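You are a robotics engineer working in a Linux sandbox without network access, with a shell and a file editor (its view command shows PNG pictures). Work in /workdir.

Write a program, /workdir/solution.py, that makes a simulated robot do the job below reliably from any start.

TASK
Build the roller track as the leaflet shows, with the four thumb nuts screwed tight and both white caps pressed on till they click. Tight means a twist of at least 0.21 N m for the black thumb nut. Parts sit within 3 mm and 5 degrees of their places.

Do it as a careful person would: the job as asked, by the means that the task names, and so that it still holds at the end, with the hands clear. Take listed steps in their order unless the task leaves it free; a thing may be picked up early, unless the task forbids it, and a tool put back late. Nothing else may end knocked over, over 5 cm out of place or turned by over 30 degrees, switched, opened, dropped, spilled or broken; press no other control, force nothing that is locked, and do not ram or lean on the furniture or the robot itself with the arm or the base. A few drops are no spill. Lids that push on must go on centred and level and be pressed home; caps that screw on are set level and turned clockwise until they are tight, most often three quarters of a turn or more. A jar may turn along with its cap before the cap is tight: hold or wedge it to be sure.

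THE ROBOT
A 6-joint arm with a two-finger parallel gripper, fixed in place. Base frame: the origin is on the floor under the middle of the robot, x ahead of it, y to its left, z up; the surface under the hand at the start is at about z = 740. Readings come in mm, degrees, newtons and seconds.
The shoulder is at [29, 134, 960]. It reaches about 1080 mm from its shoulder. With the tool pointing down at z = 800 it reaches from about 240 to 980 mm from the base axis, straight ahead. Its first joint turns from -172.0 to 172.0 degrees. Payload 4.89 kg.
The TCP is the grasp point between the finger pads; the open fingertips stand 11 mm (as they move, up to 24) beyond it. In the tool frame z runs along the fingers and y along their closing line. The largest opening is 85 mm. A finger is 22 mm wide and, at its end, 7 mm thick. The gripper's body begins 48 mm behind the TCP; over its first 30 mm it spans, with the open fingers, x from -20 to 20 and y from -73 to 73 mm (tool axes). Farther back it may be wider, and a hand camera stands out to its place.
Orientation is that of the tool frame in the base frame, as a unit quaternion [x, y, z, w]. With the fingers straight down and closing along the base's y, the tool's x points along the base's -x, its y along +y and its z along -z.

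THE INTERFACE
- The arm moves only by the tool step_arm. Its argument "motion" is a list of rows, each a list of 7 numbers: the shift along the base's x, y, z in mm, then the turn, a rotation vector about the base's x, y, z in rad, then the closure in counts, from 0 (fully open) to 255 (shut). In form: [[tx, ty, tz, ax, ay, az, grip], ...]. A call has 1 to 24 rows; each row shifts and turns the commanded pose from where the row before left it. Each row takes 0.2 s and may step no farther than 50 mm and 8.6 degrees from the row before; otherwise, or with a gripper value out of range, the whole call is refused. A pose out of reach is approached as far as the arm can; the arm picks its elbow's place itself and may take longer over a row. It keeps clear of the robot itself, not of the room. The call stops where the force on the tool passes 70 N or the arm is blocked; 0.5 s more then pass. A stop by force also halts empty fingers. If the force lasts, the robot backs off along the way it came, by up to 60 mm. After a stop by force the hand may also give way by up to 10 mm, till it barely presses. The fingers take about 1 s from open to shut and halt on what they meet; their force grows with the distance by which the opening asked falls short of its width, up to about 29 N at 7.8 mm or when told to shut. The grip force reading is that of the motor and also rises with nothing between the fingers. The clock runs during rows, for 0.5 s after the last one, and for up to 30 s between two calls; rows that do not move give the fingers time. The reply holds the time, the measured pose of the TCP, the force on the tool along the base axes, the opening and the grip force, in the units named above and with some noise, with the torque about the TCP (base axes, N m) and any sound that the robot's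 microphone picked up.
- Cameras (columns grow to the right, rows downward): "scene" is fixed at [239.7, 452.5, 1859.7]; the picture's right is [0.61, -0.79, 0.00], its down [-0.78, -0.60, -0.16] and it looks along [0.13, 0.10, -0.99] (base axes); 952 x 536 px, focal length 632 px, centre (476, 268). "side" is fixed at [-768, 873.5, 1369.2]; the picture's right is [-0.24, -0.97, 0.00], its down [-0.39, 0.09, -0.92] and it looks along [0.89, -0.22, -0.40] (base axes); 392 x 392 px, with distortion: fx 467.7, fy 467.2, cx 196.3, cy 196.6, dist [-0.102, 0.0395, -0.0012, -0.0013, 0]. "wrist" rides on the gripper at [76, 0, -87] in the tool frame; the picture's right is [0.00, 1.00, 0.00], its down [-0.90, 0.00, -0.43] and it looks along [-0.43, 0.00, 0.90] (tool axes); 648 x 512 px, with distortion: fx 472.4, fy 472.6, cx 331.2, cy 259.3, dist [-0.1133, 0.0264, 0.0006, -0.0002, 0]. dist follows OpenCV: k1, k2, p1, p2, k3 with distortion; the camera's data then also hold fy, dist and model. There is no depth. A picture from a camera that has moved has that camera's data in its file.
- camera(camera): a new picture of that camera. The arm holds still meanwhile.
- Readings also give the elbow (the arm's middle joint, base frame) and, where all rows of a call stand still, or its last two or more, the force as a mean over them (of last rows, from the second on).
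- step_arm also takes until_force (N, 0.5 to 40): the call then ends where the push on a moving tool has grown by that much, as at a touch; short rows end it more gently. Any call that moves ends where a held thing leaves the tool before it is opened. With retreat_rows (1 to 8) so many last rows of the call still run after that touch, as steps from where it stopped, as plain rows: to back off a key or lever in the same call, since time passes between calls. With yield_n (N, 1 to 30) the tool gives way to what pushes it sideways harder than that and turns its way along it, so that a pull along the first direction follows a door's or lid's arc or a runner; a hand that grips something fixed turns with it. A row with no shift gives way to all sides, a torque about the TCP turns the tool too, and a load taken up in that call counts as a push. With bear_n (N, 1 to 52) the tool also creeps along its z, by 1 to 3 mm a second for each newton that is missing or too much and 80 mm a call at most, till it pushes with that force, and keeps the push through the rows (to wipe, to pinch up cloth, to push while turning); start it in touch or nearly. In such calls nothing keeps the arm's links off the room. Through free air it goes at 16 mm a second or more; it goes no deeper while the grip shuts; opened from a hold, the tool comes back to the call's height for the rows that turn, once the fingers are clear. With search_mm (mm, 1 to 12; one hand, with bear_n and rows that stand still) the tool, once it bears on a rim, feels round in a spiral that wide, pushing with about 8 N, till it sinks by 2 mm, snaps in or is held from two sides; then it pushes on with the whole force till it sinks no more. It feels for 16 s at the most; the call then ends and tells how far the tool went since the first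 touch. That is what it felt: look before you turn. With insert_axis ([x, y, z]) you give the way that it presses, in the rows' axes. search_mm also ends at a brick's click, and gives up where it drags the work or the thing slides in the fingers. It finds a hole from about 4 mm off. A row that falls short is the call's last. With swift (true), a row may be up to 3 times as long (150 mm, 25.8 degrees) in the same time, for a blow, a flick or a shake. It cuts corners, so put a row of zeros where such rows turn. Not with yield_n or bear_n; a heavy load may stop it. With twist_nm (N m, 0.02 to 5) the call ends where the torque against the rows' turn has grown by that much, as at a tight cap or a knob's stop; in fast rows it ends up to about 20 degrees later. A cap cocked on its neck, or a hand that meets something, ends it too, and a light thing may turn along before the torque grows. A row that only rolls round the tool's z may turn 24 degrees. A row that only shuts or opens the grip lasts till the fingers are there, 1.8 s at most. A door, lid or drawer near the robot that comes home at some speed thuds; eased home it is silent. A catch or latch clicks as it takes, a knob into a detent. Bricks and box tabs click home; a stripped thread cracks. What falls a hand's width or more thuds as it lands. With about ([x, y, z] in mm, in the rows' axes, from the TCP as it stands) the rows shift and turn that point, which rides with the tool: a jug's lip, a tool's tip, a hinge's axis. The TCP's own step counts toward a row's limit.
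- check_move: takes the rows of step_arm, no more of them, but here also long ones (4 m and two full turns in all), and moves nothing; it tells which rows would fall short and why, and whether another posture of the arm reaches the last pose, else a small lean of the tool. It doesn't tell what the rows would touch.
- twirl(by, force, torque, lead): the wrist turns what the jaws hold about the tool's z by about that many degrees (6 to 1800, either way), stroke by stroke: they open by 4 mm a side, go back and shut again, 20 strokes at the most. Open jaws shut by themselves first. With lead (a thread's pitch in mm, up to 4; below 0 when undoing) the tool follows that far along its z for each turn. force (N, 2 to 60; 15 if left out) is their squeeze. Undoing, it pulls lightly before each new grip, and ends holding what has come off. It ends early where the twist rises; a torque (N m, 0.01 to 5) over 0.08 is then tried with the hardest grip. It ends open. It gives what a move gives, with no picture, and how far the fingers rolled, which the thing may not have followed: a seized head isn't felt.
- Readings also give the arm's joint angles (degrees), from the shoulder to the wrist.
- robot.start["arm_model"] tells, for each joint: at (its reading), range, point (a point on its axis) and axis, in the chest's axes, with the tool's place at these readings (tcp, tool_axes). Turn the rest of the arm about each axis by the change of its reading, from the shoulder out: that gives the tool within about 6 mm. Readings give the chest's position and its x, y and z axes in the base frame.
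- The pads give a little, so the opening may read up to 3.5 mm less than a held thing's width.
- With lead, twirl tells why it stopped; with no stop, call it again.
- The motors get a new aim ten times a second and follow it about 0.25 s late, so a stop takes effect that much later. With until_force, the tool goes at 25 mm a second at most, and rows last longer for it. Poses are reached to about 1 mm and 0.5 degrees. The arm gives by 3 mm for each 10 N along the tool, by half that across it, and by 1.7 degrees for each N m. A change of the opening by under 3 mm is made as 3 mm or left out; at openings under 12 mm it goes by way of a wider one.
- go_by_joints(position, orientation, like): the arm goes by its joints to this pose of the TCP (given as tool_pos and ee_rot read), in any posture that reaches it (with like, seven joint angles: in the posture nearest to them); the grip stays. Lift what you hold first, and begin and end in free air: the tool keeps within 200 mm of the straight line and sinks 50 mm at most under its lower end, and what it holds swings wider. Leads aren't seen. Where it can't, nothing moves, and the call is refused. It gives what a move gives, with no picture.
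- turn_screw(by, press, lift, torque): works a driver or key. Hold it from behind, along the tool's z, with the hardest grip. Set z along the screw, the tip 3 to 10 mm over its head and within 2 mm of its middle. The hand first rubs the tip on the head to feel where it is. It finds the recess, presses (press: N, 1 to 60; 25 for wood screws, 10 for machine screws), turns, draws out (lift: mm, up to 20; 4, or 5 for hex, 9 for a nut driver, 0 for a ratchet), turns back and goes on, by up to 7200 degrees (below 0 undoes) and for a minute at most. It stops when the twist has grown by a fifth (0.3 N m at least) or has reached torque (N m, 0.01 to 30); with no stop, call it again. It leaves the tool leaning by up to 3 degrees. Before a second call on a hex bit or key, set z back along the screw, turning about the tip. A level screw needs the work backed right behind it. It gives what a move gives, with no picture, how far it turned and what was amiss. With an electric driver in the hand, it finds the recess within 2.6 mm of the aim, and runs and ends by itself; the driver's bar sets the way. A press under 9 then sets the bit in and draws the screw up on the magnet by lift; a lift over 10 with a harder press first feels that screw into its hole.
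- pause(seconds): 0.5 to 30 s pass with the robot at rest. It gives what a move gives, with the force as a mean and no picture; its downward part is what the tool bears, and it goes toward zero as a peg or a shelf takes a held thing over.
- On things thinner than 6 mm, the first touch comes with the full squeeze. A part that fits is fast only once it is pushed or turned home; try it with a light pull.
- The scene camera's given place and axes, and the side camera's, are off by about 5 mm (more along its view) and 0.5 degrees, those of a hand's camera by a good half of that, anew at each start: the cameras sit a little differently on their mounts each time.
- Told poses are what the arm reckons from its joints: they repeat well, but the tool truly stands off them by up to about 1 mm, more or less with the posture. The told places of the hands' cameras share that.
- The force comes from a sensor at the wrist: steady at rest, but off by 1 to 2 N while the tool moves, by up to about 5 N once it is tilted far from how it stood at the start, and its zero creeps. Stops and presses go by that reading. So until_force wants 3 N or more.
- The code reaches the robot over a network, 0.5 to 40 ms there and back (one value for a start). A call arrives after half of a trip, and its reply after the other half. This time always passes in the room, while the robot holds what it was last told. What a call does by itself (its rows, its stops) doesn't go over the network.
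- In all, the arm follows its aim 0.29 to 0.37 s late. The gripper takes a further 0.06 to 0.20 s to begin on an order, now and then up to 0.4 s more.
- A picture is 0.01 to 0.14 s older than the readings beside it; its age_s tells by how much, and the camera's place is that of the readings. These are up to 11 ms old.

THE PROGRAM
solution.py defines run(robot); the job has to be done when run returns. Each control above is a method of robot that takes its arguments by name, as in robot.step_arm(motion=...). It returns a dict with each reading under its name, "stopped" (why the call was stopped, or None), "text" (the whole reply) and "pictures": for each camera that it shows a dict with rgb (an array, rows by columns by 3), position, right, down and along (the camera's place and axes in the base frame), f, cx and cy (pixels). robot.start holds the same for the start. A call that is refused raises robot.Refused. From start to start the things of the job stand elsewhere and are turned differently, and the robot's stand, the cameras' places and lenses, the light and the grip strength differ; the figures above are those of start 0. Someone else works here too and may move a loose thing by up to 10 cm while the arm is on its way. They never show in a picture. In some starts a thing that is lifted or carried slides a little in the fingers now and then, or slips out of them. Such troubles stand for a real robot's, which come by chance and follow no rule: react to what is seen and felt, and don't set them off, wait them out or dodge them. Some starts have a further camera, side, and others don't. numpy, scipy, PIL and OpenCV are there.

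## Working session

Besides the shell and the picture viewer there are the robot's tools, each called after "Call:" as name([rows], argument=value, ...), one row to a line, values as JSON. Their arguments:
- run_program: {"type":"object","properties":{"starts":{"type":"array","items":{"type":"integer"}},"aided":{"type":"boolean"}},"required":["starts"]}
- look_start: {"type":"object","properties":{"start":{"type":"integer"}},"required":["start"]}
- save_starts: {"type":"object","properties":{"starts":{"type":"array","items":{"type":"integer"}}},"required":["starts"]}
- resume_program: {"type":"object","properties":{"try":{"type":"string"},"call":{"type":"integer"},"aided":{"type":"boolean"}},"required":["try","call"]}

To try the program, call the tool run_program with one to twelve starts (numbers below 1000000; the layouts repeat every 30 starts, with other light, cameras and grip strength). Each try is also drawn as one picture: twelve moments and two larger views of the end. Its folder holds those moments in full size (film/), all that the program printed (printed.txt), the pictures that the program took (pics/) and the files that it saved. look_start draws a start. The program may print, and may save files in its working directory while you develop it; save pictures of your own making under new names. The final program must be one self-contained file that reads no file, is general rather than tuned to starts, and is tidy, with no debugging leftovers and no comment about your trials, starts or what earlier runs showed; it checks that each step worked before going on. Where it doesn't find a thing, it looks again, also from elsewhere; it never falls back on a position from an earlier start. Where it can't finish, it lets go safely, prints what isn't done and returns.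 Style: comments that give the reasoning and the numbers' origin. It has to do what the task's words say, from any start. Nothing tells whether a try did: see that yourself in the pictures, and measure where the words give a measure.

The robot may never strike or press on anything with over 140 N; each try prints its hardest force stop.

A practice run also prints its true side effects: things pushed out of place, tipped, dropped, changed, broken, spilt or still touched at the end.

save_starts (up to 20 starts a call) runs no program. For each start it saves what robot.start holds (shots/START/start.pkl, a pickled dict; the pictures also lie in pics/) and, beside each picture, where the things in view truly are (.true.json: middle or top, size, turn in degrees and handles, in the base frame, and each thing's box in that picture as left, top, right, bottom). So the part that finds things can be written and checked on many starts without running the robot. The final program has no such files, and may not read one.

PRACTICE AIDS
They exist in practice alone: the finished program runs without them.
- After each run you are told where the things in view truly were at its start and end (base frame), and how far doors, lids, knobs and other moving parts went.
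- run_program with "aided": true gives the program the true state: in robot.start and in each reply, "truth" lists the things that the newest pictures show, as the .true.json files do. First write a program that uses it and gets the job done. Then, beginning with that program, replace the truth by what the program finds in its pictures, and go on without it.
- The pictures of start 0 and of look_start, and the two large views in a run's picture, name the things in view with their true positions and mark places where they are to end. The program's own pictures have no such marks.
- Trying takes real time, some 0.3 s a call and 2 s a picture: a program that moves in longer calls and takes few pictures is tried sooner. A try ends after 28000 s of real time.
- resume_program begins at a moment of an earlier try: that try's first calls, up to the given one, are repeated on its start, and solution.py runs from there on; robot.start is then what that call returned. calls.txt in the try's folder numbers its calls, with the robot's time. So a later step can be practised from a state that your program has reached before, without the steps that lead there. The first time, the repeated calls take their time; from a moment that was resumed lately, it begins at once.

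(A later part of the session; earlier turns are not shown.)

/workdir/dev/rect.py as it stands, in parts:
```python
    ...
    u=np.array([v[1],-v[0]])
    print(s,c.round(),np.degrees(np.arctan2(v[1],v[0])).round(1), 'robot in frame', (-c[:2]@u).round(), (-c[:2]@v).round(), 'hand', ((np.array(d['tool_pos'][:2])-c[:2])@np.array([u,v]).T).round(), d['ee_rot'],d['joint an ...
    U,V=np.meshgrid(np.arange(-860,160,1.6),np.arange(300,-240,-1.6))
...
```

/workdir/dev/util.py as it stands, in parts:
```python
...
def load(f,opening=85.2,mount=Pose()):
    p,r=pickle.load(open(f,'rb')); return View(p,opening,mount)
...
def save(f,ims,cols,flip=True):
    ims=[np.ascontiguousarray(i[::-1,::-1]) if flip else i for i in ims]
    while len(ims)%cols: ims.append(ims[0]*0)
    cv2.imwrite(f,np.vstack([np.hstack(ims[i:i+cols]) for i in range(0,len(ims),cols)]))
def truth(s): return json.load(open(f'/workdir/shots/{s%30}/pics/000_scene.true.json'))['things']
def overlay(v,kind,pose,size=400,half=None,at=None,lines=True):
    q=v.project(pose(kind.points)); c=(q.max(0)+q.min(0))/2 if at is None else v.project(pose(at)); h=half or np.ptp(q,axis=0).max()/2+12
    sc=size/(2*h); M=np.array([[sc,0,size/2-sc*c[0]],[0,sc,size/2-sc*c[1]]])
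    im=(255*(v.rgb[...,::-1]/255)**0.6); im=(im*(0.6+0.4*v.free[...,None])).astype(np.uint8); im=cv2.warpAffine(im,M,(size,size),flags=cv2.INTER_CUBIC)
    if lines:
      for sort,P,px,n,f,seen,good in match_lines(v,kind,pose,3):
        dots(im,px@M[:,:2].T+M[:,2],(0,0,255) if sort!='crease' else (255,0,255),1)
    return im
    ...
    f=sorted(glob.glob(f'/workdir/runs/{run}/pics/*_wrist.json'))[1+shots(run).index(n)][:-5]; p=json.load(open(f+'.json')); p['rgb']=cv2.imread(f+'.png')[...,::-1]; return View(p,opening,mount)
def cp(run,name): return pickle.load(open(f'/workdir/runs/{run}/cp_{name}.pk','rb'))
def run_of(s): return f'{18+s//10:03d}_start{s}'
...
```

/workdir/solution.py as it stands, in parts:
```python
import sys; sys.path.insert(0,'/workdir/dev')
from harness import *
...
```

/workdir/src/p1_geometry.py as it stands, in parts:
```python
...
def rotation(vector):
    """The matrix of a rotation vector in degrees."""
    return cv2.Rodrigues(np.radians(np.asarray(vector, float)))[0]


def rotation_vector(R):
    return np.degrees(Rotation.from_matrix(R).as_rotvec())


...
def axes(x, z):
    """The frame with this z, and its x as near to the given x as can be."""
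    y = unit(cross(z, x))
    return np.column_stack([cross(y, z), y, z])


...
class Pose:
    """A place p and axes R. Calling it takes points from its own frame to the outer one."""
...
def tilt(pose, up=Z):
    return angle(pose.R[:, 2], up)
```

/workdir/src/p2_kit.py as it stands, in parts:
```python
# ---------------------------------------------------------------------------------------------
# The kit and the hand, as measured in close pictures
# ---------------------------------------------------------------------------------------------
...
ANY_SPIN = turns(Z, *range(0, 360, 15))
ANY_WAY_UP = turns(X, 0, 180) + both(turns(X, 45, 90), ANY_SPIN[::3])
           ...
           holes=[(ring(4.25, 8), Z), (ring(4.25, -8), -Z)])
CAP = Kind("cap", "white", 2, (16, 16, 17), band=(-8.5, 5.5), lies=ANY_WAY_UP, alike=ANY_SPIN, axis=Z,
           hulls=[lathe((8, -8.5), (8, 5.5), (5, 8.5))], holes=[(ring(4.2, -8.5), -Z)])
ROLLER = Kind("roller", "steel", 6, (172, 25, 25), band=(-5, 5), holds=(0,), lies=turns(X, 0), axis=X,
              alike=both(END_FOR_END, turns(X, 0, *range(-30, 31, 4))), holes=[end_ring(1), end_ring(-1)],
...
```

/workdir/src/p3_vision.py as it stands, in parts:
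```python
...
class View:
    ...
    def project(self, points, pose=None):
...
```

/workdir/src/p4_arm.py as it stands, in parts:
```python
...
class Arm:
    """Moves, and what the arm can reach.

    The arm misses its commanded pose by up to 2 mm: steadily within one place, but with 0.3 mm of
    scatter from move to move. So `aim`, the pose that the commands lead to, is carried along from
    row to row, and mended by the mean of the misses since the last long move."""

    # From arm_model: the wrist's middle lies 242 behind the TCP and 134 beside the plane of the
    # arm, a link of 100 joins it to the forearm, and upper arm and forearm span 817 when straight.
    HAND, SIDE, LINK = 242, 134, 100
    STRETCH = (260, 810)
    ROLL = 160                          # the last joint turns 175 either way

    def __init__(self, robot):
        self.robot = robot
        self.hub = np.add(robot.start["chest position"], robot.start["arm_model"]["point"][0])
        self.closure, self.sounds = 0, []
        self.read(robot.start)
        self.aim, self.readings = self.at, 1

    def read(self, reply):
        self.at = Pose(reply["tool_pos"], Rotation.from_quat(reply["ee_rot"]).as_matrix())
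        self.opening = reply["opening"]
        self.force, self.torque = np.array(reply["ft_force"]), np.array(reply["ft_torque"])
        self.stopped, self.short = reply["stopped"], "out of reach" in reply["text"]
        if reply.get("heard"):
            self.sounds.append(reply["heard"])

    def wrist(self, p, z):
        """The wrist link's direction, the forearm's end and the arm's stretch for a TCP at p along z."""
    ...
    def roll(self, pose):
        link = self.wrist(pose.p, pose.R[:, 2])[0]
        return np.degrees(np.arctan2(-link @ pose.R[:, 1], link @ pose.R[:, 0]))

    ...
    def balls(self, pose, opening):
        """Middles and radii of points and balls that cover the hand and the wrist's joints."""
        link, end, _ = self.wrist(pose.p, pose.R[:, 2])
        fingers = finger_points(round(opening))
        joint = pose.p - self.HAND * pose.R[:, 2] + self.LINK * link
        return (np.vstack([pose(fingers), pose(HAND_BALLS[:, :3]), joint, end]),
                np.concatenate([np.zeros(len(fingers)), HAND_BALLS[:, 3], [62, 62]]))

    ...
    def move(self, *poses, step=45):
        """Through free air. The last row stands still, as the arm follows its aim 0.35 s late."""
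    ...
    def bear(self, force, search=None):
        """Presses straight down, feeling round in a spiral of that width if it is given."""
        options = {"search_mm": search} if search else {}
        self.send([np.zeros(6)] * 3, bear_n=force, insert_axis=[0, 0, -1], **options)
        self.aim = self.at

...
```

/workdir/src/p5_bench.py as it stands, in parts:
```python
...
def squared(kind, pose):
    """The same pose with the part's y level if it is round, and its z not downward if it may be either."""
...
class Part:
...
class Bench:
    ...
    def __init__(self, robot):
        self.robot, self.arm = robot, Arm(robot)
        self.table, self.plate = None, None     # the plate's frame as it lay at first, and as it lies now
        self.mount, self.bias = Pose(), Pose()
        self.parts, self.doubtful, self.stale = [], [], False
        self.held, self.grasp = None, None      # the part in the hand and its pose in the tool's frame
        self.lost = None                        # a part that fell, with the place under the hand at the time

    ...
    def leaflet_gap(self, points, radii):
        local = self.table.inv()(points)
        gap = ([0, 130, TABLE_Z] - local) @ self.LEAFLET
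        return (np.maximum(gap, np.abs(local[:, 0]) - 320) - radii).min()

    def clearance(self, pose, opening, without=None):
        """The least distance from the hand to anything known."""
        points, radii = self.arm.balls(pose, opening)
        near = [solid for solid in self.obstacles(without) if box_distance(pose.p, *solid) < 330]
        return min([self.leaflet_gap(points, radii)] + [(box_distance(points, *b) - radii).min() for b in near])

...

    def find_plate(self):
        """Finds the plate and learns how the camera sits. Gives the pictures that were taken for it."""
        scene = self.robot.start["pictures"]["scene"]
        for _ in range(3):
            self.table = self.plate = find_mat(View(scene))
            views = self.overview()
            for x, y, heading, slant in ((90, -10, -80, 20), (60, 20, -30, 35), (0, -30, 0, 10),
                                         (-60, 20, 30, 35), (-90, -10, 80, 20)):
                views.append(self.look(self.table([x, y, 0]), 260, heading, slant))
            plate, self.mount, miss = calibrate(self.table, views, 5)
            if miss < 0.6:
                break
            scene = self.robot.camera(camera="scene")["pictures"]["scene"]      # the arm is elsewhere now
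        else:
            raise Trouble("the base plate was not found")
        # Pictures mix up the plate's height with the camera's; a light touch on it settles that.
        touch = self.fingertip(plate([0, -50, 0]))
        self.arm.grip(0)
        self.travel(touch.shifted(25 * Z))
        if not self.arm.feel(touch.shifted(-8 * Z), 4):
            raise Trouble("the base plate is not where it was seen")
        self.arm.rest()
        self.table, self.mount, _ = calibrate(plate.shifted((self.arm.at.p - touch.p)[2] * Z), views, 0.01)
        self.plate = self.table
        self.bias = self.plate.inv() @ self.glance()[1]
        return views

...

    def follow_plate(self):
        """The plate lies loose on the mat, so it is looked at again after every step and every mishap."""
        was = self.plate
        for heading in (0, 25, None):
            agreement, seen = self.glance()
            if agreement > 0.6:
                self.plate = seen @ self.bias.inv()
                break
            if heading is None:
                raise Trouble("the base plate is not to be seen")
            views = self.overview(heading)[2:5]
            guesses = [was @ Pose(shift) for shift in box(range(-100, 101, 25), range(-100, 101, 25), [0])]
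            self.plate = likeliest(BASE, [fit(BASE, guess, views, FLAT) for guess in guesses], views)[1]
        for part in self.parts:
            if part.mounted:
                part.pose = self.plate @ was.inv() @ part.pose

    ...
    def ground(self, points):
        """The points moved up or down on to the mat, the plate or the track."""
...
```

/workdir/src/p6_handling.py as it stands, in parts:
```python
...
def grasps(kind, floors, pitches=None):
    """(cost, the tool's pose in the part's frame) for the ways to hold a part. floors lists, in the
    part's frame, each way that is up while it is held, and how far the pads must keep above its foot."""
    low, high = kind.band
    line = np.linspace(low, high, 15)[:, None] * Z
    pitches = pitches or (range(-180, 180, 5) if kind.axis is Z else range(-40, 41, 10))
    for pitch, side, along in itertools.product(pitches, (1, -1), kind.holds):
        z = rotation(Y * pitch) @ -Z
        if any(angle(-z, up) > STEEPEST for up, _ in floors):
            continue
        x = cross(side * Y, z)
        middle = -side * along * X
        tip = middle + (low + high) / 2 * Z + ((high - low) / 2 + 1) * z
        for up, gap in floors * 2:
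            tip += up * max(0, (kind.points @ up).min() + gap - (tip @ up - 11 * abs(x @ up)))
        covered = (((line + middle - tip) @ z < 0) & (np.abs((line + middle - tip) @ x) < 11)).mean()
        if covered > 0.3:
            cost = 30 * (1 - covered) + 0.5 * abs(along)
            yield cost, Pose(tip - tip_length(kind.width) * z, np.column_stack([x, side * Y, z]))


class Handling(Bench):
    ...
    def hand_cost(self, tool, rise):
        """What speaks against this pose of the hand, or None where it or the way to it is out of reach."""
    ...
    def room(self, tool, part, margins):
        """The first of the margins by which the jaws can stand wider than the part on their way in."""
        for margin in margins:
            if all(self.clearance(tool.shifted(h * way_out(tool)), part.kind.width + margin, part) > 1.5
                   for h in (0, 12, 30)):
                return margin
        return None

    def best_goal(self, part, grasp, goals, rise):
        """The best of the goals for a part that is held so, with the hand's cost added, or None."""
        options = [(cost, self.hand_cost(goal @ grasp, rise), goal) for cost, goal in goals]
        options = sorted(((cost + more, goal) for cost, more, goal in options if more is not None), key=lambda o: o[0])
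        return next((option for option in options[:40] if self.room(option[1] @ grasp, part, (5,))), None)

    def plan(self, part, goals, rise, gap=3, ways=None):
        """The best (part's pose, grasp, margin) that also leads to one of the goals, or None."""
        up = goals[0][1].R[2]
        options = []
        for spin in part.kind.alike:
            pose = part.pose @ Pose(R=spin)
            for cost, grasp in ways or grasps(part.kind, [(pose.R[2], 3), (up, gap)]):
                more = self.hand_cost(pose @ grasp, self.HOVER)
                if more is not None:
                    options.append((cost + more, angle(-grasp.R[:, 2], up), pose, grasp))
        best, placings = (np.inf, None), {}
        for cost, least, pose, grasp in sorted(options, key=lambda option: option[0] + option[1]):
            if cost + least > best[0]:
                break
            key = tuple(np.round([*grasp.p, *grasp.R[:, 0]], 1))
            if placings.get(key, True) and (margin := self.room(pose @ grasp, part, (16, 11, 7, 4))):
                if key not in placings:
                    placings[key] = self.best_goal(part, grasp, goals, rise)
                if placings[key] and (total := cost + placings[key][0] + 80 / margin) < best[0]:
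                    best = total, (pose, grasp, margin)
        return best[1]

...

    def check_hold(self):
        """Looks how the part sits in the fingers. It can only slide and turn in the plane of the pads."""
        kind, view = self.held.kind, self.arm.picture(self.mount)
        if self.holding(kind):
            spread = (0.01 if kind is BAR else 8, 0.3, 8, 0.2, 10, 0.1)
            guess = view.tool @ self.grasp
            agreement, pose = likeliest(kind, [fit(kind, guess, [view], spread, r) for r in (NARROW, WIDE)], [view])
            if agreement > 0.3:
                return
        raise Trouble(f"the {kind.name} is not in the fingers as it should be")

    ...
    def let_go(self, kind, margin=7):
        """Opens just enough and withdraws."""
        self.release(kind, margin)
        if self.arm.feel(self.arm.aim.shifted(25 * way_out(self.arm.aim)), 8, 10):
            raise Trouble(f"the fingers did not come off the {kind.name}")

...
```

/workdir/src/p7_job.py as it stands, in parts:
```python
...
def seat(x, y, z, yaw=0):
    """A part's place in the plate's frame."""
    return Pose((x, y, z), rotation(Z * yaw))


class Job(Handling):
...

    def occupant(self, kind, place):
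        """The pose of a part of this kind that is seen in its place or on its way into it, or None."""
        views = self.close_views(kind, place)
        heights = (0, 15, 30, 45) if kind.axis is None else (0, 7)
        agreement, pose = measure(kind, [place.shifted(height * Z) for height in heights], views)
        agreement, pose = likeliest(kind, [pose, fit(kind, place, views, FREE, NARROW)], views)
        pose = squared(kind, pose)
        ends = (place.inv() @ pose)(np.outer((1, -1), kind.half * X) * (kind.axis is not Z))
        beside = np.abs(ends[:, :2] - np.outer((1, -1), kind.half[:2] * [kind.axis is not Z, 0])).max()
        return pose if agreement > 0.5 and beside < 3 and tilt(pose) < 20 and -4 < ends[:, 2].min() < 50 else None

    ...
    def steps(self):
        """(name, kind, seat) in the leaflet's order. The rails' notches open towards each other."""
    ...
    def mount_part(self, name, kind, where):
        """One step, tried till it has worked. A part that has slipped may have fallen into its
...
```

```bash
cd /workdir; cat > dev/harness.py <<'EOF'
"""Development only: logs calls and fits, saves overlays and checkpoints."""
import sys; sys.path.insert(0,'/workdir/dev')
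import util
from util import *
import traceback, copy, inspect as _inspect
LOG=open('log.txt','w',buffering=1)
T0=time.time()
STATE={'n':0,'job':None,'t':0,'img':0}
def log(*a): print(*a,file=LOG)
def say(*a): print(*a); log('!!!',*a)
util.print=say
def loc(p):
    j=STATE['job']; return j.table.inv()(p) if j is not None and j.table is not None else np.array(p)
def ploc(pose):
    j=STATE['job']; q=j.table.inv()@pose; return f'{q.p} {rotation_vector(q.R)}'
def short(t): return t.replace("the force on the tool changed by as much as was asked; the commanded pose now lies on the row's line, as far along as the tool got",'FORCE')[:500]
class Spy:
    def __init__(s,robot): s._r=robot; s.start=robot.start; s.Refused=robot.Refused
    def __getattr__(s,name):
        f=getattr(s._r,name)
        def call(**kw):
            r=f(**kw); STATE['n']+=1
            if 'tool_pos' in r:
                STATE['t']=r.get('clock',0); STATE['last']=r
                o={k:v for k,v in kw.items() if k not in('motion','insert_axis')}
                j=STATE['job']; R=j.table.R if j is not None and j.table is not None else np.eye(3)
                extra=[l for l in r['text'].split('\n') if not l.startswith(('clock','tool_pos','ee_rot','ft_','opening','grip_force','joint angles','elbow','chest','joints allow','mean force'))]
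                log(f"   #{STATE['n']} t{r['clock']:.0f}/{time.time()-T0:.0f} {name if name!='step_arm' else len(kw['motion'])} {o or ''} at {loc(r['tool_pos']).round(1)} F {(np.array(r.get('mean force',r['ft_force']))@R).round(1)} T {(np.array(r['ft_torque'])@R)} op {r['opening']}/{r['grip_force']:.0f} {short(' | '.join(extra))}")
            elif name=='camera' and kw['camera']=='wrist':
                STATE['pic']=STATE['n']; STATE['truth']=r.get('truth')
            return r
        return call
def dump(tag,kind,pose,views):
    STATE['img']+=1; os.makedirs('fits',exist_ok=True)
    ims=[overlay(v,kind,pose,420,half=min(330,np.ptp(v.project(pose(kind.points)),axis=0).max()/2+25)) for v in views[:4]]
    save(f"fits/{STATE['n']:04d}_{tag}.jpg",ims,len(ims))
def true_line(kind,ref):
    if STATE.get('truth'):
        T=STATE['truth']; T=T['things'] if isinstance(T,dict) else T
        c=[t for t in T if kind.name in json.dumps(t)]
        if c:
            t=min(c,key=lambda t:np.linalg.norm(np.array(t['centre'])-ref.p))
            log('    TRUE-est (own axes)',ref.inv()(t['centre']).round(1),{k:v for k,v in t.items() if k not in('centre','box','name','size')})
_lk=util.likeliest
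def likeliest_(kind,poses,views):
    poses=list(poses); sc,pose=_lk(kind,poses,views); fr=sys._getframe(1); who=fr.f_code.co_name
    if who=='measure': who=sys._getframe(2).f_code.co_name
    d=''
    ref=fr.f_locals.get('guess') if who=='check_hold' else fr.f_locals.get('pose') if who=='take' else None
    if who=='glance': ref=STATE['job'].plate@STATE['job'].bias
    if ref is not None: e=ref.inv()@pose; d=f'd={e.p} {rotation_vector(e.R)}'
    log(f'  fit[{who}] {kind.name} {sc:.2f} {ploc(pose)} {d}'); dump(who,kind,pose,views)
    if kind is not BASE: true_line(kind,ref if who=='check_hold' else pose)
    return sc,pose
util.likeliest=likeliest_
def trace(cls,name,after=None):
    f=getattr(cls,name,None)
    if f is None: return
    def g(self,*a,**k):
        t0=time.time(); log(f'> {name}',*[getattr(x,'name',None) or (x.kind.name if isinstance(x,Part) else x if isinstance(x,(int,float,str)) else '') for x in a])
        try: r=f(self,*a,**k)
        except Trouble as e: log(f'! {name}: {e}'); raise
        if after: log(f'< {name} [{time.time()-t0:.1f}s]',after(self,r,*a))
        return r
    setattr(cls,name,g)
trace(Bench,'find_plate',lambda s,r:f'{s.plate.p@rotation(-45*Z)} {rotation_vector(s.plate.R)} mount {s.mount.p} {rotation_vector(s.mount.R)} bias {s.bias.p} {rotation_vector(s.bias.R)}')
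trace(Bench,'follow_plate',lambda s,r:ploc(s.plate))
trace(Bench,'inspect',lambda s,r,p:f'{r} {ploc(p.pose)}')
trace(Bench,'survey',lambda s,r,*a:'\n'+'\n'.join(f"     {'?' if p in s.doubtful else 'M' if p.mounted else ' '} {p.kind.name} {ploc(p.pose)}" for p in s.parts+s.doubtful))
trace(Handling,'plan',lambda s,r,*a: None if r is None else f'tool {loc((r[0]@r[1]).p)} tilt {tilt(r[0]@r[1],-Z):.0f} roll {s.arm.roll(r[0]@r[1]):.0f} pitch {tilt(r[1],-Z):.0f} grasp {r[1].p} margin {r[2]}')
for n in ('take','bring','let_go','restage','topple','recover','nudge'): trace(Handling,n)
for n in ('settle','peck','screw','click'): trace(Job,n)
trace(Job,'occupant',lambda s,r,*a:r and ploc(r))
trace(Job,'press',lambda s,r,*a:r); trace(Job,'tighten',lambda s,r,*a:r); trace(Job,'stroke',lambda s,r,*a:(tilt(r[0],-Z),r[1][0],r[1][-1]))
def drive(job,first=0,last=99,only=None):
    try:
        for i,(name,kind,where) in enumerate(job.steps()):
            if (i in only if only else first<=i<=last):
                log('##### STEP',i,name); job.mount_part(name,kind,where); checkpoint(job,str(i))
        print('all done')
    except Exception as e:
        log(traceback.format_exc()); print('FAILED',repr(e))
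def checkpoint(job,name):
    P=lambda p:(p.p,p.R); ix=lambda k:KINDS.index(k)
    d=dict(n=STATE['n'],plate=P(job.plate),table=P(job.table),bias=P(job.bias),mount=P(job.mount),closure=job.arm.closure,aim=P(job.arm.aim),hub=job.arm.hub,stale=job.stale,
        parts=[(ix(p.kind),P(p.pose),p.mounted,p is job.held) for p in job.parts],doubtful=[(ix(p.kind),P(p.pose)) for p in job.doubtful],grasp=job.grasp and P(job.grasp),last={k:v for k,v in STATE['last'].items() if k!='pictures'})
    pickle.dump(d,open(f'cp_{name}.pk','wb')); log(f"=== checkpoint {name} after call {STATE['n']}")
def restore(robot,f,cls=None):
    d=pickle.load(open(f,'rb')); spy=Spy(robot); STATE['last']=d['last']
    spy.start={**d['last'],'chest position':np.zeros(3),'arm_model':{'point':[d['hub']]}}
    job=(cls or Job)(spy); STATE['job']=job; STATE['n']=d['n']
    job.plate,job.mount=Pose(*d['plate']),Pose(*d['mount']); job.arm.closure=d['closure']; job.arm.aim=Pose(*d['aim'])
    job.table=Pose(*d.get('table',d['plate'])); job.bias=Pose(*d['bias']) if 'bias' in d else Pose(); job.stale=d.get('stale',False)
    for k,p,m,h in d['parts']:
        part=Part(KINDS[k],Pose(*p)); part.mounted=m; job.parts.append(part)
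        if h: job.held=part
    job.doubtful=[Part(KINDS[k],Pose(*p)) for k,p in d['doubtful']]; job.grasp=d['grasp'] and Pose(*d['grasp'])
    return job
def begin(robot):
    job=Job(Spy(robot)); STATE['job']=job; return job
def snap(job,name,cam='scene'):
    cv2.imwrite(name+'.png',job.robot.camera(camera=cam)['pictures'][cam]['rgb'][...,::-1])
EOF
ls dev /tmp/*.py | head -80; cd /tmp && python -c "
import sys; sys.path.insert(0,'/workdir/dev')
from harness import *
print('ok')"
```

```text
/tmp/a.py
/tmp/b.py
/tmp/cal.py
/tmp/col.py
/tmp/dims.py
/tmp/errs.py
/tmp/leaf.py
/tmp/reach.py
/tmp/t.py
/tmp/t1.py
/tmp/t2.py

dev:
__pycache__
base.py
cal.pk
crop.py
geo.py
harness.py
mont.py
plates.pk
rect.py
util.py
vis.py
ok
```

```bash
cd /workdir; cat > dev/plantest.py <<'EOF'
"""Offline: a kinematic stand-in for the robot; reports plans and clearances along all ways."""
import sys,os; sys.path.insert(0,'/workdir/dev')
import util
from util import *
class Done(Exception): pass
class Fake:
    Refused=KeyError
    def __init__(s,d):
        s.pose=Pose(*d['aim']); s.op=85; s.job=None; s.worst=(99,None); s.rows=0; s.far=0
        s.start={**s.reply(),'chest position':np.zeros(3),'arm_model':{'point':[d['hub']]}}
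    def reply(s): return dict(tool_pos=s.pose.p,ee_rot=Rotation.from_matrix(s.pose.R).as_quat(),opening=s.op,ft_force=[0,0,0],ft_torque=[0,0,0],stopped=None,text='')
    def step_arm(s,motion,**k):
        for r in motion:
            assert np.linalg.norm(r[:3])<=50 and np.degrees(np.linalg.norm(r[3:6]))<=8.6,r
            s.pose=Pose(s.pose.p+r[:3],rotation(np.degrees(r[3:6]))@s.pose.R); s.op=max(85*(1-r[6]/255),s.job.width if r[6]==255 else 0); s.rows+=1
            if s.job.check and not k and np.any(r[:6]):
                c=s.job.clearance(s.pose,s.op,s.job.current)
                if c<s.worst[0]: s.worst=(round(c,1),s.job.table.inv()(s.pose.p).round())
                s.far=max(s.far,s.job.arm.wrist(s.pose.p,s.pose.R[:,2])[2])
        return s.reply()
class J(Job):
    width=0; current=None; check=False
    def inspect(s,part): part.pose=squared(part.kind,part.pose); return part.ok
    def survey(s,v): s.note('SURVEY'); s.stale=False
    def overview(s,h=0): pass
    def check_hold(s): pass
    def note(s,t): s.notes.append(t)
    def take(s,part,pose,grasp,margin):
        s.width=part.kind.width; s.current=part; tool=pose@grasp
        s.note(f'take@{s.table.inv()(pose.p).round()} t{tilt(tool,-Z):.0f} p{tilt(grasp,-Z):.0f} m{margin} a{grasp.p[0]:.0f}')
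        s.arm.picture=lambda m:None
        super().take(part,pose,grasp,margin)
    def bring(s,goals,rise):
        goal,tool=super().bring(goals,rise)
        s.note(f'->{s.table.inv()(goal.p).round()} t{tilt(tool,-Z):.0f} lean{tilt(goal):.0f}')
        if sys._getframe(1).f_code.co_name.startswith('put_'): s.arm.move(tool); raise Done
        return goal,tool
    def topple(s,part):
        s.note('TOPPLE'); r=super().topple(part)
        if r:
            # it falls on to the next face
            k=part.kind; y=part.pose.R[:,1]; st=part.pose
            R=min([st.R@rotation(X*-45)],key=lambda R:0)
            x=R[:,0]; part.pose=Pose(s.ground(st.p)+k.half[2]*Z,axes(x,Z))
        return r
util.likeliest=lambda k,p,v:(1,p[0]); util.fit=lambda k,p,*a,**kw:p
def test(lay,verbose=False):
    d=cp(run_of(lay),'all'); rb=Fake(d); job=J(rb); rb.job=job; job.table=job.plate=Pose(*d['plate']); job.check=CHECK
    T=truth(lay)
    for k,p,m,h in d['parts']: q=Part(KINDS[k],Pose(*p)); q.ok=True; job.parts.append(q)
    for kind in KINDS:
        n=kind.count-sum(p.kind is kind for p in job.parts)
        for k,p in d['doubtful']:
            if KINDS[k] is kind and n>0:
                q=Part(kind,Pose(*p)); q.ok=True; n-=1; job.parts.append(q)
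                if kind is NUT: q.pose=Pose(job.ground(q.pose.p)+14*Z,job.table.R@rotation(Y*80))
    for q in job.parts:
        if q.kind is ROLLER:     # all rollers lie alike
            l=job.table.inv()(q.pose.p); med=np.median([job.table.inv()(r.pose.p) for r in job.parts if r.kind is ROLLER],0)
            q.pose=job.table@Pose((med[0],l[1],med[2]))
    out=[]
    for i,(name,kind,where) in enumerate(job.steps()):
        job.notes=[]; t0=time.time(); rb.worst=(99,None); rb.far=0
        put={ROLLER:job.put_roller,NUT:job.put_nut,CAP:job.put_cap}.get(kind,job.put_block)
        try: put(kind,job.plate@where)
        except Done:
            part=job.held; job.let_go(kind); part.pose,part.mounted=job.plate@where,True
        except Trouble as e:
            job.note('FAIL '+str(e)); job.held=None
            part=next((p for p in job.parts if p.kind is kind and not p.mounted),None)
            if part: part.pose,part.mounted=job.plate@where,True
        odd=len(job.notes)>2 or any('FAIL' in n for n in job.notes) or rb.worst[0]<1 or rb.far>815 or time.time()-t0>8 or ' m4' in job.notes[0]
        if odd or verbose: out.append(f'{lay} {name} [{time.time()-t0:.1f}s] '+' '.join(job.notes)+(f' worst{rb.worst} far{rb.far:.0f}' if CHECK else ''))
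    print('\n'.join(out) or f'{lay} ok',flush=True)
CHECK='-c' in sys.argv
if __name__=='__main__':
    for a in sys.argv[1:]:
        if a[0]!='-': test(int(a),'-v' in sys.argv)
EOF
cd /tmp; export OMP_NUM_THREADS=1; time python /workdir/dev/plantest.py -v -c 0 9
```

```text
0 far rail [0.2s] take@[-220.  -55.   -2.] t0 p0 m16 a0 ->[ 0. 85. 61.] t0 lean0 worst(np.float64(23.2), array([-196.,  -72.,   84.])) far710
0 near rail [0.1s] take@[-275.  -55.   -1.] t1 p0 m16 a0 ->[  0. -85.  61.] t0 lean0 worst(np.float64(25.5), array([  0., -85.,  78.])) far710
0 roller 1 [0.3s] take@[ 305. -192.   -0.] t0 p0 m16 a0 ->[-113.    0.   16.] t0 lean0 worst(np.float64(10.0), array([-113.,    0.,   34.])) far649
0 roller 2 [0.2s] take@[ 305. -137.    0.] t0 p0 m16 a0 ->[-67.   0.  16.] t0 lean0 worst(np.float64(6.7), array([-67.,   0.,  34.])) far648
0 roller 3 [0.3s] take@[305. -82.   0.] t0 p0 m16 a0 ->[-22.   0.  16.] t0 lean0 worst(np.float64(6.7), array([-22.,   0.,  34.])) far637
0 roller 4 [0.3s] take@[305. -27.  -0.] t0 p0 m16 a0 ->[23. -0. 16.] t0 lean0 worst(np.float64(6.7), array([22.,  0., 34.])) far628
0 roller 5 [0.3s] take@[305.  28.   0.] t0 p0 m16 a0 ->[68.  0. 16.] t0 lean0 worst(np.float64(6.7), array([68., -0., 34.])) far679
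0 roller 6 [0.2s] take@[305.  84.  -0.] t0 p0 m16 a0 ->[113.   0.  16.] t0 lean0 worst(np.float64(4.0), array([113.,   0.,  34.])) far731
0 far guide bar [0.1s] take@[-332. -106.   -6.] t1 p0 m16 a0 ->[ 0. 85. 57.] t0 lean0 worst(np.float64(21.4), array([113.,   0.,  96.])) far710
0 near guide bar [0.1s] take@[-418.    2.   -7.] t1 p0 m16 a0 ->[  0. -85.  57.] t0 lean0 worst(np.float64(23.1), array([-139.,   57.,   96.])) far783
0 thumb nut 1 [0.5s] take@[   6. -185.   -6.] t1 p0 m16 a0 ->[-140.  -85.   48.] t0 lean0 worst(np.float64(4.0), array([-140.,  -85.,   68.])) far577
0 thumb nut 2 [0.7s] take@[-146. -217.   -6.] t1 p0 m16 a0 ->[140. -85.  48.] t0 lean0 worst(np.float64(4.0), array([140., -85.,  68.])) far576
0 thumb nut 3 [0.8s] take@[ -81. -161.   -6.] t2 p0 m16 a0 ->[140.  85.  48.] t0 lean0 worst(np.float64(4.0), array([140.,  85.,  68.])) far706
0 thumb nut 4 [4.2s] take@[ -58. -248.    0.] t65 p15 m16 a5 ->[ -80. -175.   -6.] t15 lean0 take@[ -80. -175.   -8.] t0 p0 m16 a0 ->[-140.   85.   48.] t0 lean0 worst(np.float64(4.0), array([-140.,   85.,   68.])) far737
0 end stop [0.1s] take@[  43. -131.    9.] t0 p0 m16 a0 ->[140.   0.  78.] t0 lean0 worst(np.float64(16.0), array([-140.,   85.,   95.])) far736
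0 far cap [9.9s] take@[ 195. -209.   -5.] t1 p0 m16 a-0 ->[140.  28.  54.] t0 lean0 worst(np.float64(3.1), array([140.,  28.,  74.])) far650
0 near cap [61.3s] SURVEY SURVEY SURVEY FAIL there is no cap that can be taken worst(99, None) far0
9 far rail [0.1s] take@[-220.  -55.   -2.] t0 p0 m16 a0 ->[ 0. 83. 61.] t9 lean9 worst(np.float64(23.2), array([-190.,  -71.,   84.])) far810
9 near rail [0.1s] take@[-275.  -55.   -2.] t0 p0 m16 a0 ->[ -0. -85.  61.] t0 lean0 worst(np.float64(28.3), array([-138.,  -70.,  102.])) far807
9 roller 1 [0.3s] take@[ 305. -192.   -0.] t0 p0 m16 a0 ->[-113.    0.   16.] t0 lean0 worst(np.float64(10.0), array([-113.,    0.,   34.])) far777
9 roller 2 [0.3s] take@[ 305. -137.   -0.] t0 p0 m16 a0 ->[-67.   0.  16.] t0 lean0 worst(np.float64(6.7), array([-67.,   0.,  34.])) far776
9 roller 3 [0.3s] take@[305. -82.  -0.] t0 p0 m16 a0 ->[-22.   0.  16.] t0 lean0 worst(np.float64(6.7), array([-22.,   0.,  34.])) far771
9 roller 4 [0.3s] take@[305. -27.  -0.] t0 p0 m16 a0 ->[22.  0. 16.] t0 lean0 worst(np.float64(6.7), array([22.,  0., 34.])) far800
9 roller 5 [0.2s] take@[305.  29.  -0.] t10 p0 m16 a0 ->[67.  0. 16.] t0 lean0 worst(np.float64(6.7), array([68.,  0., 34.])) far808
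9 roller 6 [6.2s] SURVEY SURVEY SURVEY FAIL there is no roller that can be taken worst(99, None) far0
9 far guide bar [0.3s] take@[-427.  -48.   -6.] t10 p10 m16 a3 ->[ 0. 84. 57.] t14 lean10 worst(np.float64(22.8), array([-3., 80., 80.])) far807
9 near guide bar [0.2s] take@[-341.    7.   -7.] t10 p10 m16 a-3 ->[ -0. -85.  57.] t10 lean0 worst(np.float64(25.7), array([ -3., -85.,  80.])) far803
9 thumb nut 1 [0.7s] take@[ -13. -146.   -5.] t2 p0 m16 a0 ->[-140.  -85.   48.] t0 lean0 worst(np.float64(4.0), array([-140.,  -85.,   68.])) far697
9 thumb nut 2 [0.7s] take@[-124. -152.   -5.] t2 p0 m16 a0 ->[140. -85.  48.] t0 lean0 worst(np.float64(4.0), array([140., -85.,  68.])) far699
9 thumb nut 3 [4.2s] take@[ -17. -235.    0.] t65 p15 m16 a5 ->[ -80. -175.   -6.] t15 lean0 take@[ -80. -175.   -8.] t25 p25 m16 a7 ->[140.  85.  48.] t25 lean0 worst(np.float64(4.4), array([146.,  80.,  69.])) far809
9 thumb nut 4 [5.4s] take@[   9. -235.  -12.] t4 p45 m16 a12 ->[ -35. -175.   -6.] t45 lean0 take@[ -35. -175.   -8.] t25 p25 m16 a7 ->[-140.   85.   48.] t25 lean0 worst(np.float64(3.5), array([-133.,   82.,   69.])) far809
9 end stop [0.2s] take@[ 110. -145.   10.] t1 p0 m16 a0 ->[140.   0.  78.] t0 lean0 worst(np.float64(16.0), array([-133.,   82.,   98.])) far806
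9 far cap [0.9s] take@[ 187. -224.   -4.] t5 p5 m16 a-1 ->[140.  28.  54.] t5 lean0 worst(np.float64(3.0), array([140.,  27.,  74.])) far790
9 near cap [0.8s] take@[  56. -186.   -4.] t1 p0 m16 a-0 ->[140. -28.  54.] t0 lean0 worst(np.float64(3.0), array([140., -28.,  73.])) far786
real	1m41.358s
user	1m41.169s
sys	0m0.164s
```

```bash
cd /tmp; cat > t.py <<'EOF'
import sys; sys.path.insert(0,'/workdir/dev')
from plantest import *
for lay in (9,6,1):
    d=cp(run_of(lay),'all'); rb=Fake(d); job=J(rb); rb.job=job; job.table=job.plate=Pose(*d['plate'])
    print(lay,'hub',job.table.inv()(job.arm.hub))
    part=Part(ROLLER,job.table@Pose((305,84,0))); job.parts=[part]
    place=job.plate@seat(112.5,0,16,90); goals=[(0, place @ Pose(R=spin)) for spin in END_FOR_END]
    res=[]
    for spin in ROLLER.alike:
        pose=part.pose@Pose(R=spin)
        for cost,g in grasps(ROLLER,[(pose.R[2],3),(Z,3)]):
            t=pose@g
            if job.hand_cost(t,45) is not None:
                res.append((round(tilt(t,-Z)),round(tilt(g,-Z)),job.room(t,part,(16,11,7,4)),round(job.clearance(t,29,part),1),round(job.leaflet_gap(*job.arm.balls(t,29))),job.best_goal(part,g,goals,35) is not None))
    print(sorted(set(res),key=lambda r:r[0])[:30])
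d=cp(run_of(0),'all'); T=Pose(*d['plate'])
for k,p,m,h in d['parts']:
    if KINDS[k] is CAP: q=T.inv()@Pose(*p); print(q.p,tilt(q))
EOF
python t.py
```

```text
9 hub [  -7.19 -866.11  193.97]
[(21, 10, None, np.float64(0.2), 32, False), (22, 0, None, np.float64(0.6), 34, True), (24, 10, None, np.float64(-1.1), 33, False), (26, 0, None, np.float64(-0.6), 35, True), (27, 20, None, np.float64(-1.4), 31, False), (28, 10, None, np.float64(-2.2), 34, False), (29, 20, None, np.float64(-2.5), 32, False), (30, 0, None, np.float64(-1.7), 36, True), (31, 10, None, np.float64(-3.3), 35, False), (32, 20, None, np.float64(-3.7), 32, False), (35, 30, None, np.float64(-1.4), 31, False), (36, 20, None, np.float64(-4.7), 33, False), (37, 30, None, np.float64(-2.6), 31, False), (39, 30, None, np.float64(-3.7), 32, False), (41, 30, None, np.float64(-4.8), 33, False), (43, 40, None, np.float64(-12.8), 31, False), (43, 40, None, np.float64(-1.3), 31, False), (45, 40, None, np.float64(-2.5), 31, False), (45, 40, None, np.float64(-11.3), 31, False), (46, 40, None, np.float64(-9.6), 32, False), (46, 40, None, np.float64(-3.6), 32, False), (48, 40, None, np.float64(-4.6), 33, False), (48, 40, None, np.float64(-7.7), 33, False)]
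6 hub [  92.03 -866.79  194.57]
[(14, 0, 16, np.float64(3.2), 32, True), (17, 10, None, np.float64(1.5), 31, False), (18, 0, 7, np.float64(1.9), 33, True), (21, 10, None, np.float64(0.2), 32, False), (22, 0, None, np.float64(0.6), 34, True), (24, 20, None, np.float64(-0.1), 30, False), (24, 10, None, np.float64(-1.1), 33, False), (26, 0, None, np.float64(-0.6), 35, True), (27, 20, None, np.float64(-1.4), 31, False), (28, 10, None, np.float64(-2.2), 34, False), (29, 20, None, np.float64(-2.5), 32, False), (30, 0, None, np.float64(-1.7), 36, True), (31, 10, None, np.float64(-3.3), 35, False), (32, 20, None, np.float64(-3.7), 32, False), (33, 30, None, np.float64(-0.1), 30, False), (35, 30, None, np.float64(-1.4), 31, False), (36, 20, None, np.float64(-4.7), 33, False), (37, 30, None, np.float64(-2.6), 31, False), (39, 30, None, np.float64(-3.7), 32, False), (41, 30, None, np.float64(-4.8), 33, False), (42, 40, None, np.float64(-14.0), 29, False), (42, 40, None, np.float64(-0.1), 29, False), (43, 40, None, np.float64(-12.8), 31, False), (43, 40, None, np.float64(-1.3), 31, False), (45, 40, None, np.float64(-2.5), 31, False), (45, 40, None, np.float64(-11.3), 31, False), (46, 40, None, np.float64(-9.6), 32, False), (46, 40, None, np.float64(-3.6), 32, False), (48, 40, None, np.float64(-4.6), 33, False), (48, 40, None, np.float64(-7.7), 33, False)]
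1 hub [  42.36 -865.93  194.37]
[(18, 0, 7, np.float64(1.9), 33, True), (21, 10, None, np.float64(0.2), 32, False), (22, 0, None, np.float64(0.6), 34, True), (24, 20, None, np.float64(-0.1), 30, False), (24, 10, None, np.float64(-1.1), 33, False), (26, 0, None, np.float64(-0.6), 35, True), (27, 20, None, np.float64(-1.4), 31, False), (28, 10, None, np.float64(-2.2), 34, False), (29, 20, None, np.float64(-2.5), 32, False), (30, 0, None, np.float64(-1.7), 36, True), (31, 10, None, np.float64(-3.3), 35, False), (32, 20, None, np.float64(-3.7), 32, False), (33, 30, None, np.float64(-0.1), 30, False), (35, 30, None, np.float64(-1.4), 31, False), (36, 20, None, np.float64(-4.7), 33, False), (37, 30, None, np.float64(-2.6), 31, False), (39, 30, None, np.float64(-3.7), 32, False), (41, 30, None, np.float64(-4.8), 33, False), (42, 40, None, np.float64(-14.0), 29, False), (42, 40, None, np.float64(-0.1), 29, False), (43, 40, None, np.float64(-12.8), 31, False), (43, 40, None, np.float64(-1.3), 31, False), (45, 40, None, np.float64(-2.5), 31, False), (45, 40, None, np.float64(-11.3), 31, False), (46, 40, None, np.float64(-9.6), 32, False), (46, 40, None, np.float64(-3.6), 32, False), (48, 40, None, np.float64(-4.6), 33, False), (48, 40, None, np.float64(-7.7), 33, False)]
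[ 194.76 -209.07   -5.09] 1.3169312135111944
[  42.95 -234.14  -16.94] 0.8509495401261205
```

```bash
cd /workdir; python - <<'EOF'
import re
def sub(f,a,b):
    s=open(f).read(); assert s.count(a)==1,(f,a,s.count(a)); open(f,'w').write(s.replace(a,b))
sub('src/p6_handling.py','''            tip += up * max(0, (kind.points @ up).min() + gap - (tip @ up - 11 * abs(x @ up)))
''','''            lowest = tip @ up - 11 * abs(x @ up) - (kind.width / 2 + 5) * abs(up[1])
            tip += up * [1, 0, 1] / (1 - up[1] ** 2) * max(0, (kind.points @ up).min() + gap - lowest)
''')
sub('src/p6_handling.py','[(pose.R[2], 3), (up, gap)]','[(pose.R[2], 2.2), (up, gap)]')
sub('src/p2_kit.py','band=(-5, 5), holds=(0,), ','band=(-7, 7), ')
sub('src/p2_kit.py','band=(-8.5, 5.5), lies=ANY_WAY_UP, alike=ANY_SPIN, axis=Z,\n           hulls','band=(-8.5, 5.5), holds=(0, 5), lies=ANY_WAY_UP, alike=ANY_SPIN, axis=Z,\n           hulls')
sub('src/p6_handling.py','cost = 30 * (1 - covered) + 0.5 * abs(along)','cost = 30 * (1 - covered) + 20 * bool(along)')
EOF
cat > /tmp/sub.py <<'EOF'
def sub(f,a,b):
    import glob
    f=glob.glob(f'/workdir/src/p{f}*.py')[0] if isinstance(f,int) else f
    s=open(f).read(); assert s.count(a)==1,(f,a,s.count(a)); open(f,'w').write(s.replace(a,b))
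EOF
cd /tmp; export OMP_NUM_THREADS=1; (python /workdir/dev/plantest.py -c $(seq 0 14) > pa.txt 2>&1 & python /workdir/dev/plantest.py -c $(seq 15 29) > pb.txt 2>&1; wait); cat pa.txt pb.txt | sed 's/np.float64//; s/array//' | cut -c1-330
```

```text
0 thumb nut 4 [4.3s] take@[ -58. -248.    0.] t65 p15 m16 a4 ->[ -80. -175.   -6.] t15 lean0 take@[ -80. -175.   -8.] t0 p0 m16 a0 ->[-140.   85.   48.] t0 lean0 worst((4.0), ([-140.,   85.,   68.])) far737
1 thumb nut 4 [3.4s] take@[-173. -234.  -13.] t55 p0 m16 a0 ->[-215. -160.   -6.] t0 lean0 take@[-215. -160.   -8.] t25 p25 m16 a7 ->[-140.   85.   48.] t25 lean0 worst((3.5), ([-133.,   82.,   69.])) far809
2 ok
3 near guide bar [0.7s] TOPPLE take@[-467.   -9.  -18.] t1 p0 m16 a0 ->[-350.  -55.   -2.] t45 lean45 take@[-350.  -55.   -6.] t0 p0 m16 a0 ->[  0. -85.  57.] t0 lean0 worst((23.2), ([-143.,   56.,   96.])) far810
3 thumb nut 4 [3.8s] take@[ 136. -245.    0.] t24 p60 m16 a16 ->[ 100. -175.   -6.] t60 lean0 take@[ 100. -175.   -8.] t0 p0 m16 a0 ->[-140.   85.   48.] t0 lean0 worst((4.0), ([-140.,   85.,   68.])) far773
4 ok
5 ok
6 roller 6 [0.3s] take@[305. 117.  -1.] t22 p0 m4 a0 ->[113.   0.  16.] t0 lean0 worst((4.0), ([113.,   0.,  36.])) far809
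6 near guide bar [1.6s] SURVEY SURVEY SURVEY FAIL there is no guide bar that can be taken worst(99, None) far0
7 far guide bar [0.2s] take@[-330.  -49.   -6.] t2 p0 m4 a45 ->[ 0. 85. 57.] t0 lean0 worst((21.4), ([112.,   0.,  96.])) far810
7 thumb nut 4 [4.4s] take@[-138. -234.  -12.] t55 p0 m16 a0 ->[-110. -175.   -6.] t0 lean0 take@[-110. -175.   -8.] t15 p15 m16 a4 ->[-140.   85.   48.] t15 lean0 worst((5.5), ([-136.,   84.,   69.])) far808
7 near cap [3.1s] take@[367.  27.   9.] t14 p45 m16 a14 ->[ 145. -175.   -6.] t45 lean0 take@[ 145. -175.   -8.] t0 p0 m16 a-0 ->[140. -28.  54.] t0 lean0 worst((3.0), ([140., -28.,  73.])) far810
8 end stop [0.5s] take@[ 134. -128.    9.] t30 p30 m4 a-8 ->[140.   0.  78.] t30 lean0 worst((7.0), ([ 142., -131.,   85.])) far724
9 thumb nut 3 [4.6s] take@[ -17. -235.    0.] t65 p15 m16 a4 ->[ -80. -175.   -6.] t15 lean0 take@[ -80. -175.   -8.] t25 p25 m16 a7 ->[140.  85.  48.] t25 lean0 worst((4.4), ([146.,  80.,  69.])) far809
9 thumb nut 4 [4.3s] take@[   9. -235.  -12.] t4 p45 m16 a12 ->[ -35. -175.   -6.] t45 lean0 take@[ -35. -175.   -8.] t25 p25 m16 a7 ->[-140.   85.   48.] t25 lean0 worst((3.5), ([-133.,   82.,   69.])) far809
10 thumb nut 3 [2.7s] take@[ -10. -236.  -15.] t14 p15 m16 a5 ->[-215. -160.   -6.] t15 lean0 take@[-215. -160.   -8.] t0 p0 m16 a0 ->[140.  85.  48.] t0 lean0 worst((4.0), ([140.,  85.,  68.])) far655
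10 thumb nut 4 [3.6s] take@[-143. -245.    0.] t35 p45 m16 a12 ->[-140. -175.   -6.] t45 lean0 take@[-140. -175.   -8.] t0 p0 m16 a0 ->[-140.   85.   48.] t0 lean0 worst((4.0), ([-140.,   85.,   68.])) far706
11 thumb nut 4 [3.3s] take@[-166. -234.  -11.] t56 p0 m16 a0 ->[-140. -175.   -6.] t0 lean0 take@[-140. -175.   -8.] t15 p15 m16 a4 ->[-140.   85.   48.] t15 lean0 worst((5.5), ([-136.,   84.,   69.])) far809
12 thumb nut 4 [4.4s] take@[-106. -236.  -16.] t22 p0 m16 a1 ->[-170. -175.   -6.] t0 lean0 take@[-170. -175.   -8.] t0 p0 m16 a0 ->[-140.   85.   48.] t0 lean0 worst((4.0), ([-140.,   85.,   68.])) far786
13 ok
14 thumb nut 4 [5.1s] take@[  16. -135.   -6.] t13 p15 m16 a4 ->[ -20. -175.   -6.] t15 lean0 take@[ -20. -175.   -8.] t0 p0 m16 a0 ->[-140.   85.   48.] t0 lean0 worst((4.0), ([-140.,   85.,   68.])) far800
15 near cap [6.9s] take@[ 182. -154.   -4.] t17 p0 m16 a1 ->[ 145. -175.   -6.] t0 lean0 take@[ 145. -175.   -8.] t0 p0 m16 a-0 ->[140. -28.  54.] t0 lean0 worst((3.0), ([140., -28.,  73.])) far700
16 near guide bar [0.7s] TOPPLE take@[-464.  -91.  -18.] t1 p0 m16 a0 ->[-290.  -55.   -2.] t45 lean45 take@[-290.  -55.   -6.] t0 p0 m16 a0 ->[  0. -85.  57.] t0 lean0 worst((27.5), ([  0., -85.,  80.])) far774
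16 near cap [13.3s] take@[ 183. -106.   -5.] t18 p35 m4 a-11 ->[ 145. -175.   -6.] t35 lean0 take@[ 145. -175.   -8.] t0 p0 m16 a-0 ->[140. -28.  54.] t0 lean0 worst((3.0), ([140., -28.,  73.])) far648
17 ok
18 ok
19 ok
20 ok
21 thumb nut 4 [3.8s] take@[-112. -244.    0.] t65 p15 m16 a4 ->[  55. -175.   -6.] t15 lean0 take@[  55. -175.   -8.] t0 p0 m16 a0 ->[-140.   85.   48.] t0 lean0 worst((4.0), ([-140.,   85.,   68.])) far800
22 ok
23 ok
24 thumb nut 4 [4.3s] take@[  23. -234.  -13.] t3 p50 m16 a13 ->[ -20. -175.   -6.] t50 lean0 take@[ -20. -175.   -8.] t15 p15 m16 a4 ->[-140.   85.   48.] t15 lean0 worst((5.5), ([-136.,   84.,   69.])) far809
25 thumb nut 2 [7.0s] take@[  79. -236.  -15.] t16 p10 m16 a-3 ->[-110. -160.   -6.] t10 lean0 take@[-110. -160.   -8.] t0 p0 m16 a0 ->[140. -85.  48.] t0 lean0 worst((4.0), ([140., -85.,  68.])) far670
25 thumb nut 3 [5.1s] take@[  21. -236.  -15.] t19 p5 m16 a2 ->[-110. -160.   -6.] t5 lean0 take@[-110. -160.   -8.] t0 p0 m16 a0 ->[140.  85.  48.] t0 lean0 worst((4.0), ([140.,  85.,  68.])) far806
25 thumb nut 4 [4.2s] take@[-170. -234.  -12.] t56 p0 m16 a0 ->[-215. -160.   -6.] t0 lean0 take@[-215. -160.   -8.] t15 p15 m16 a4 ->[-140.   85.   48.] t15 lean0 worst((5.5), ([-136.,   84.,   69.])) far808
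26 thumb nut 4 [1.7s] take@[  37. -235.  -12.] t2 p45 m16 a12 ->[-125. -175.   -6.] t45 lean0 take@[-125. -175.   -8.] t0 p0 m16 a0 ->[-140.   85.   48.] t0 lean0 worst((4.0), ([-140.,   85.,   68.])) far725
27 thumb nut 4 [2.6s] take@[  23. -239.  -15.] t12 p15 m16 a-5 ->[ -20. -175.   -6.] t15 lean0 take@[ -20. -175.   -8.] t0 p0 m16 a0 ->[-140.   85.   48.] t0 lean0 worst((4.0), ([-140.,   85.,   68.])) far691
27 near cap [5.2s] SURVEY SURVEY SURVEY FAIL there is no cap that can be taken worst(99, None) far0
28 ok
29 ok
```

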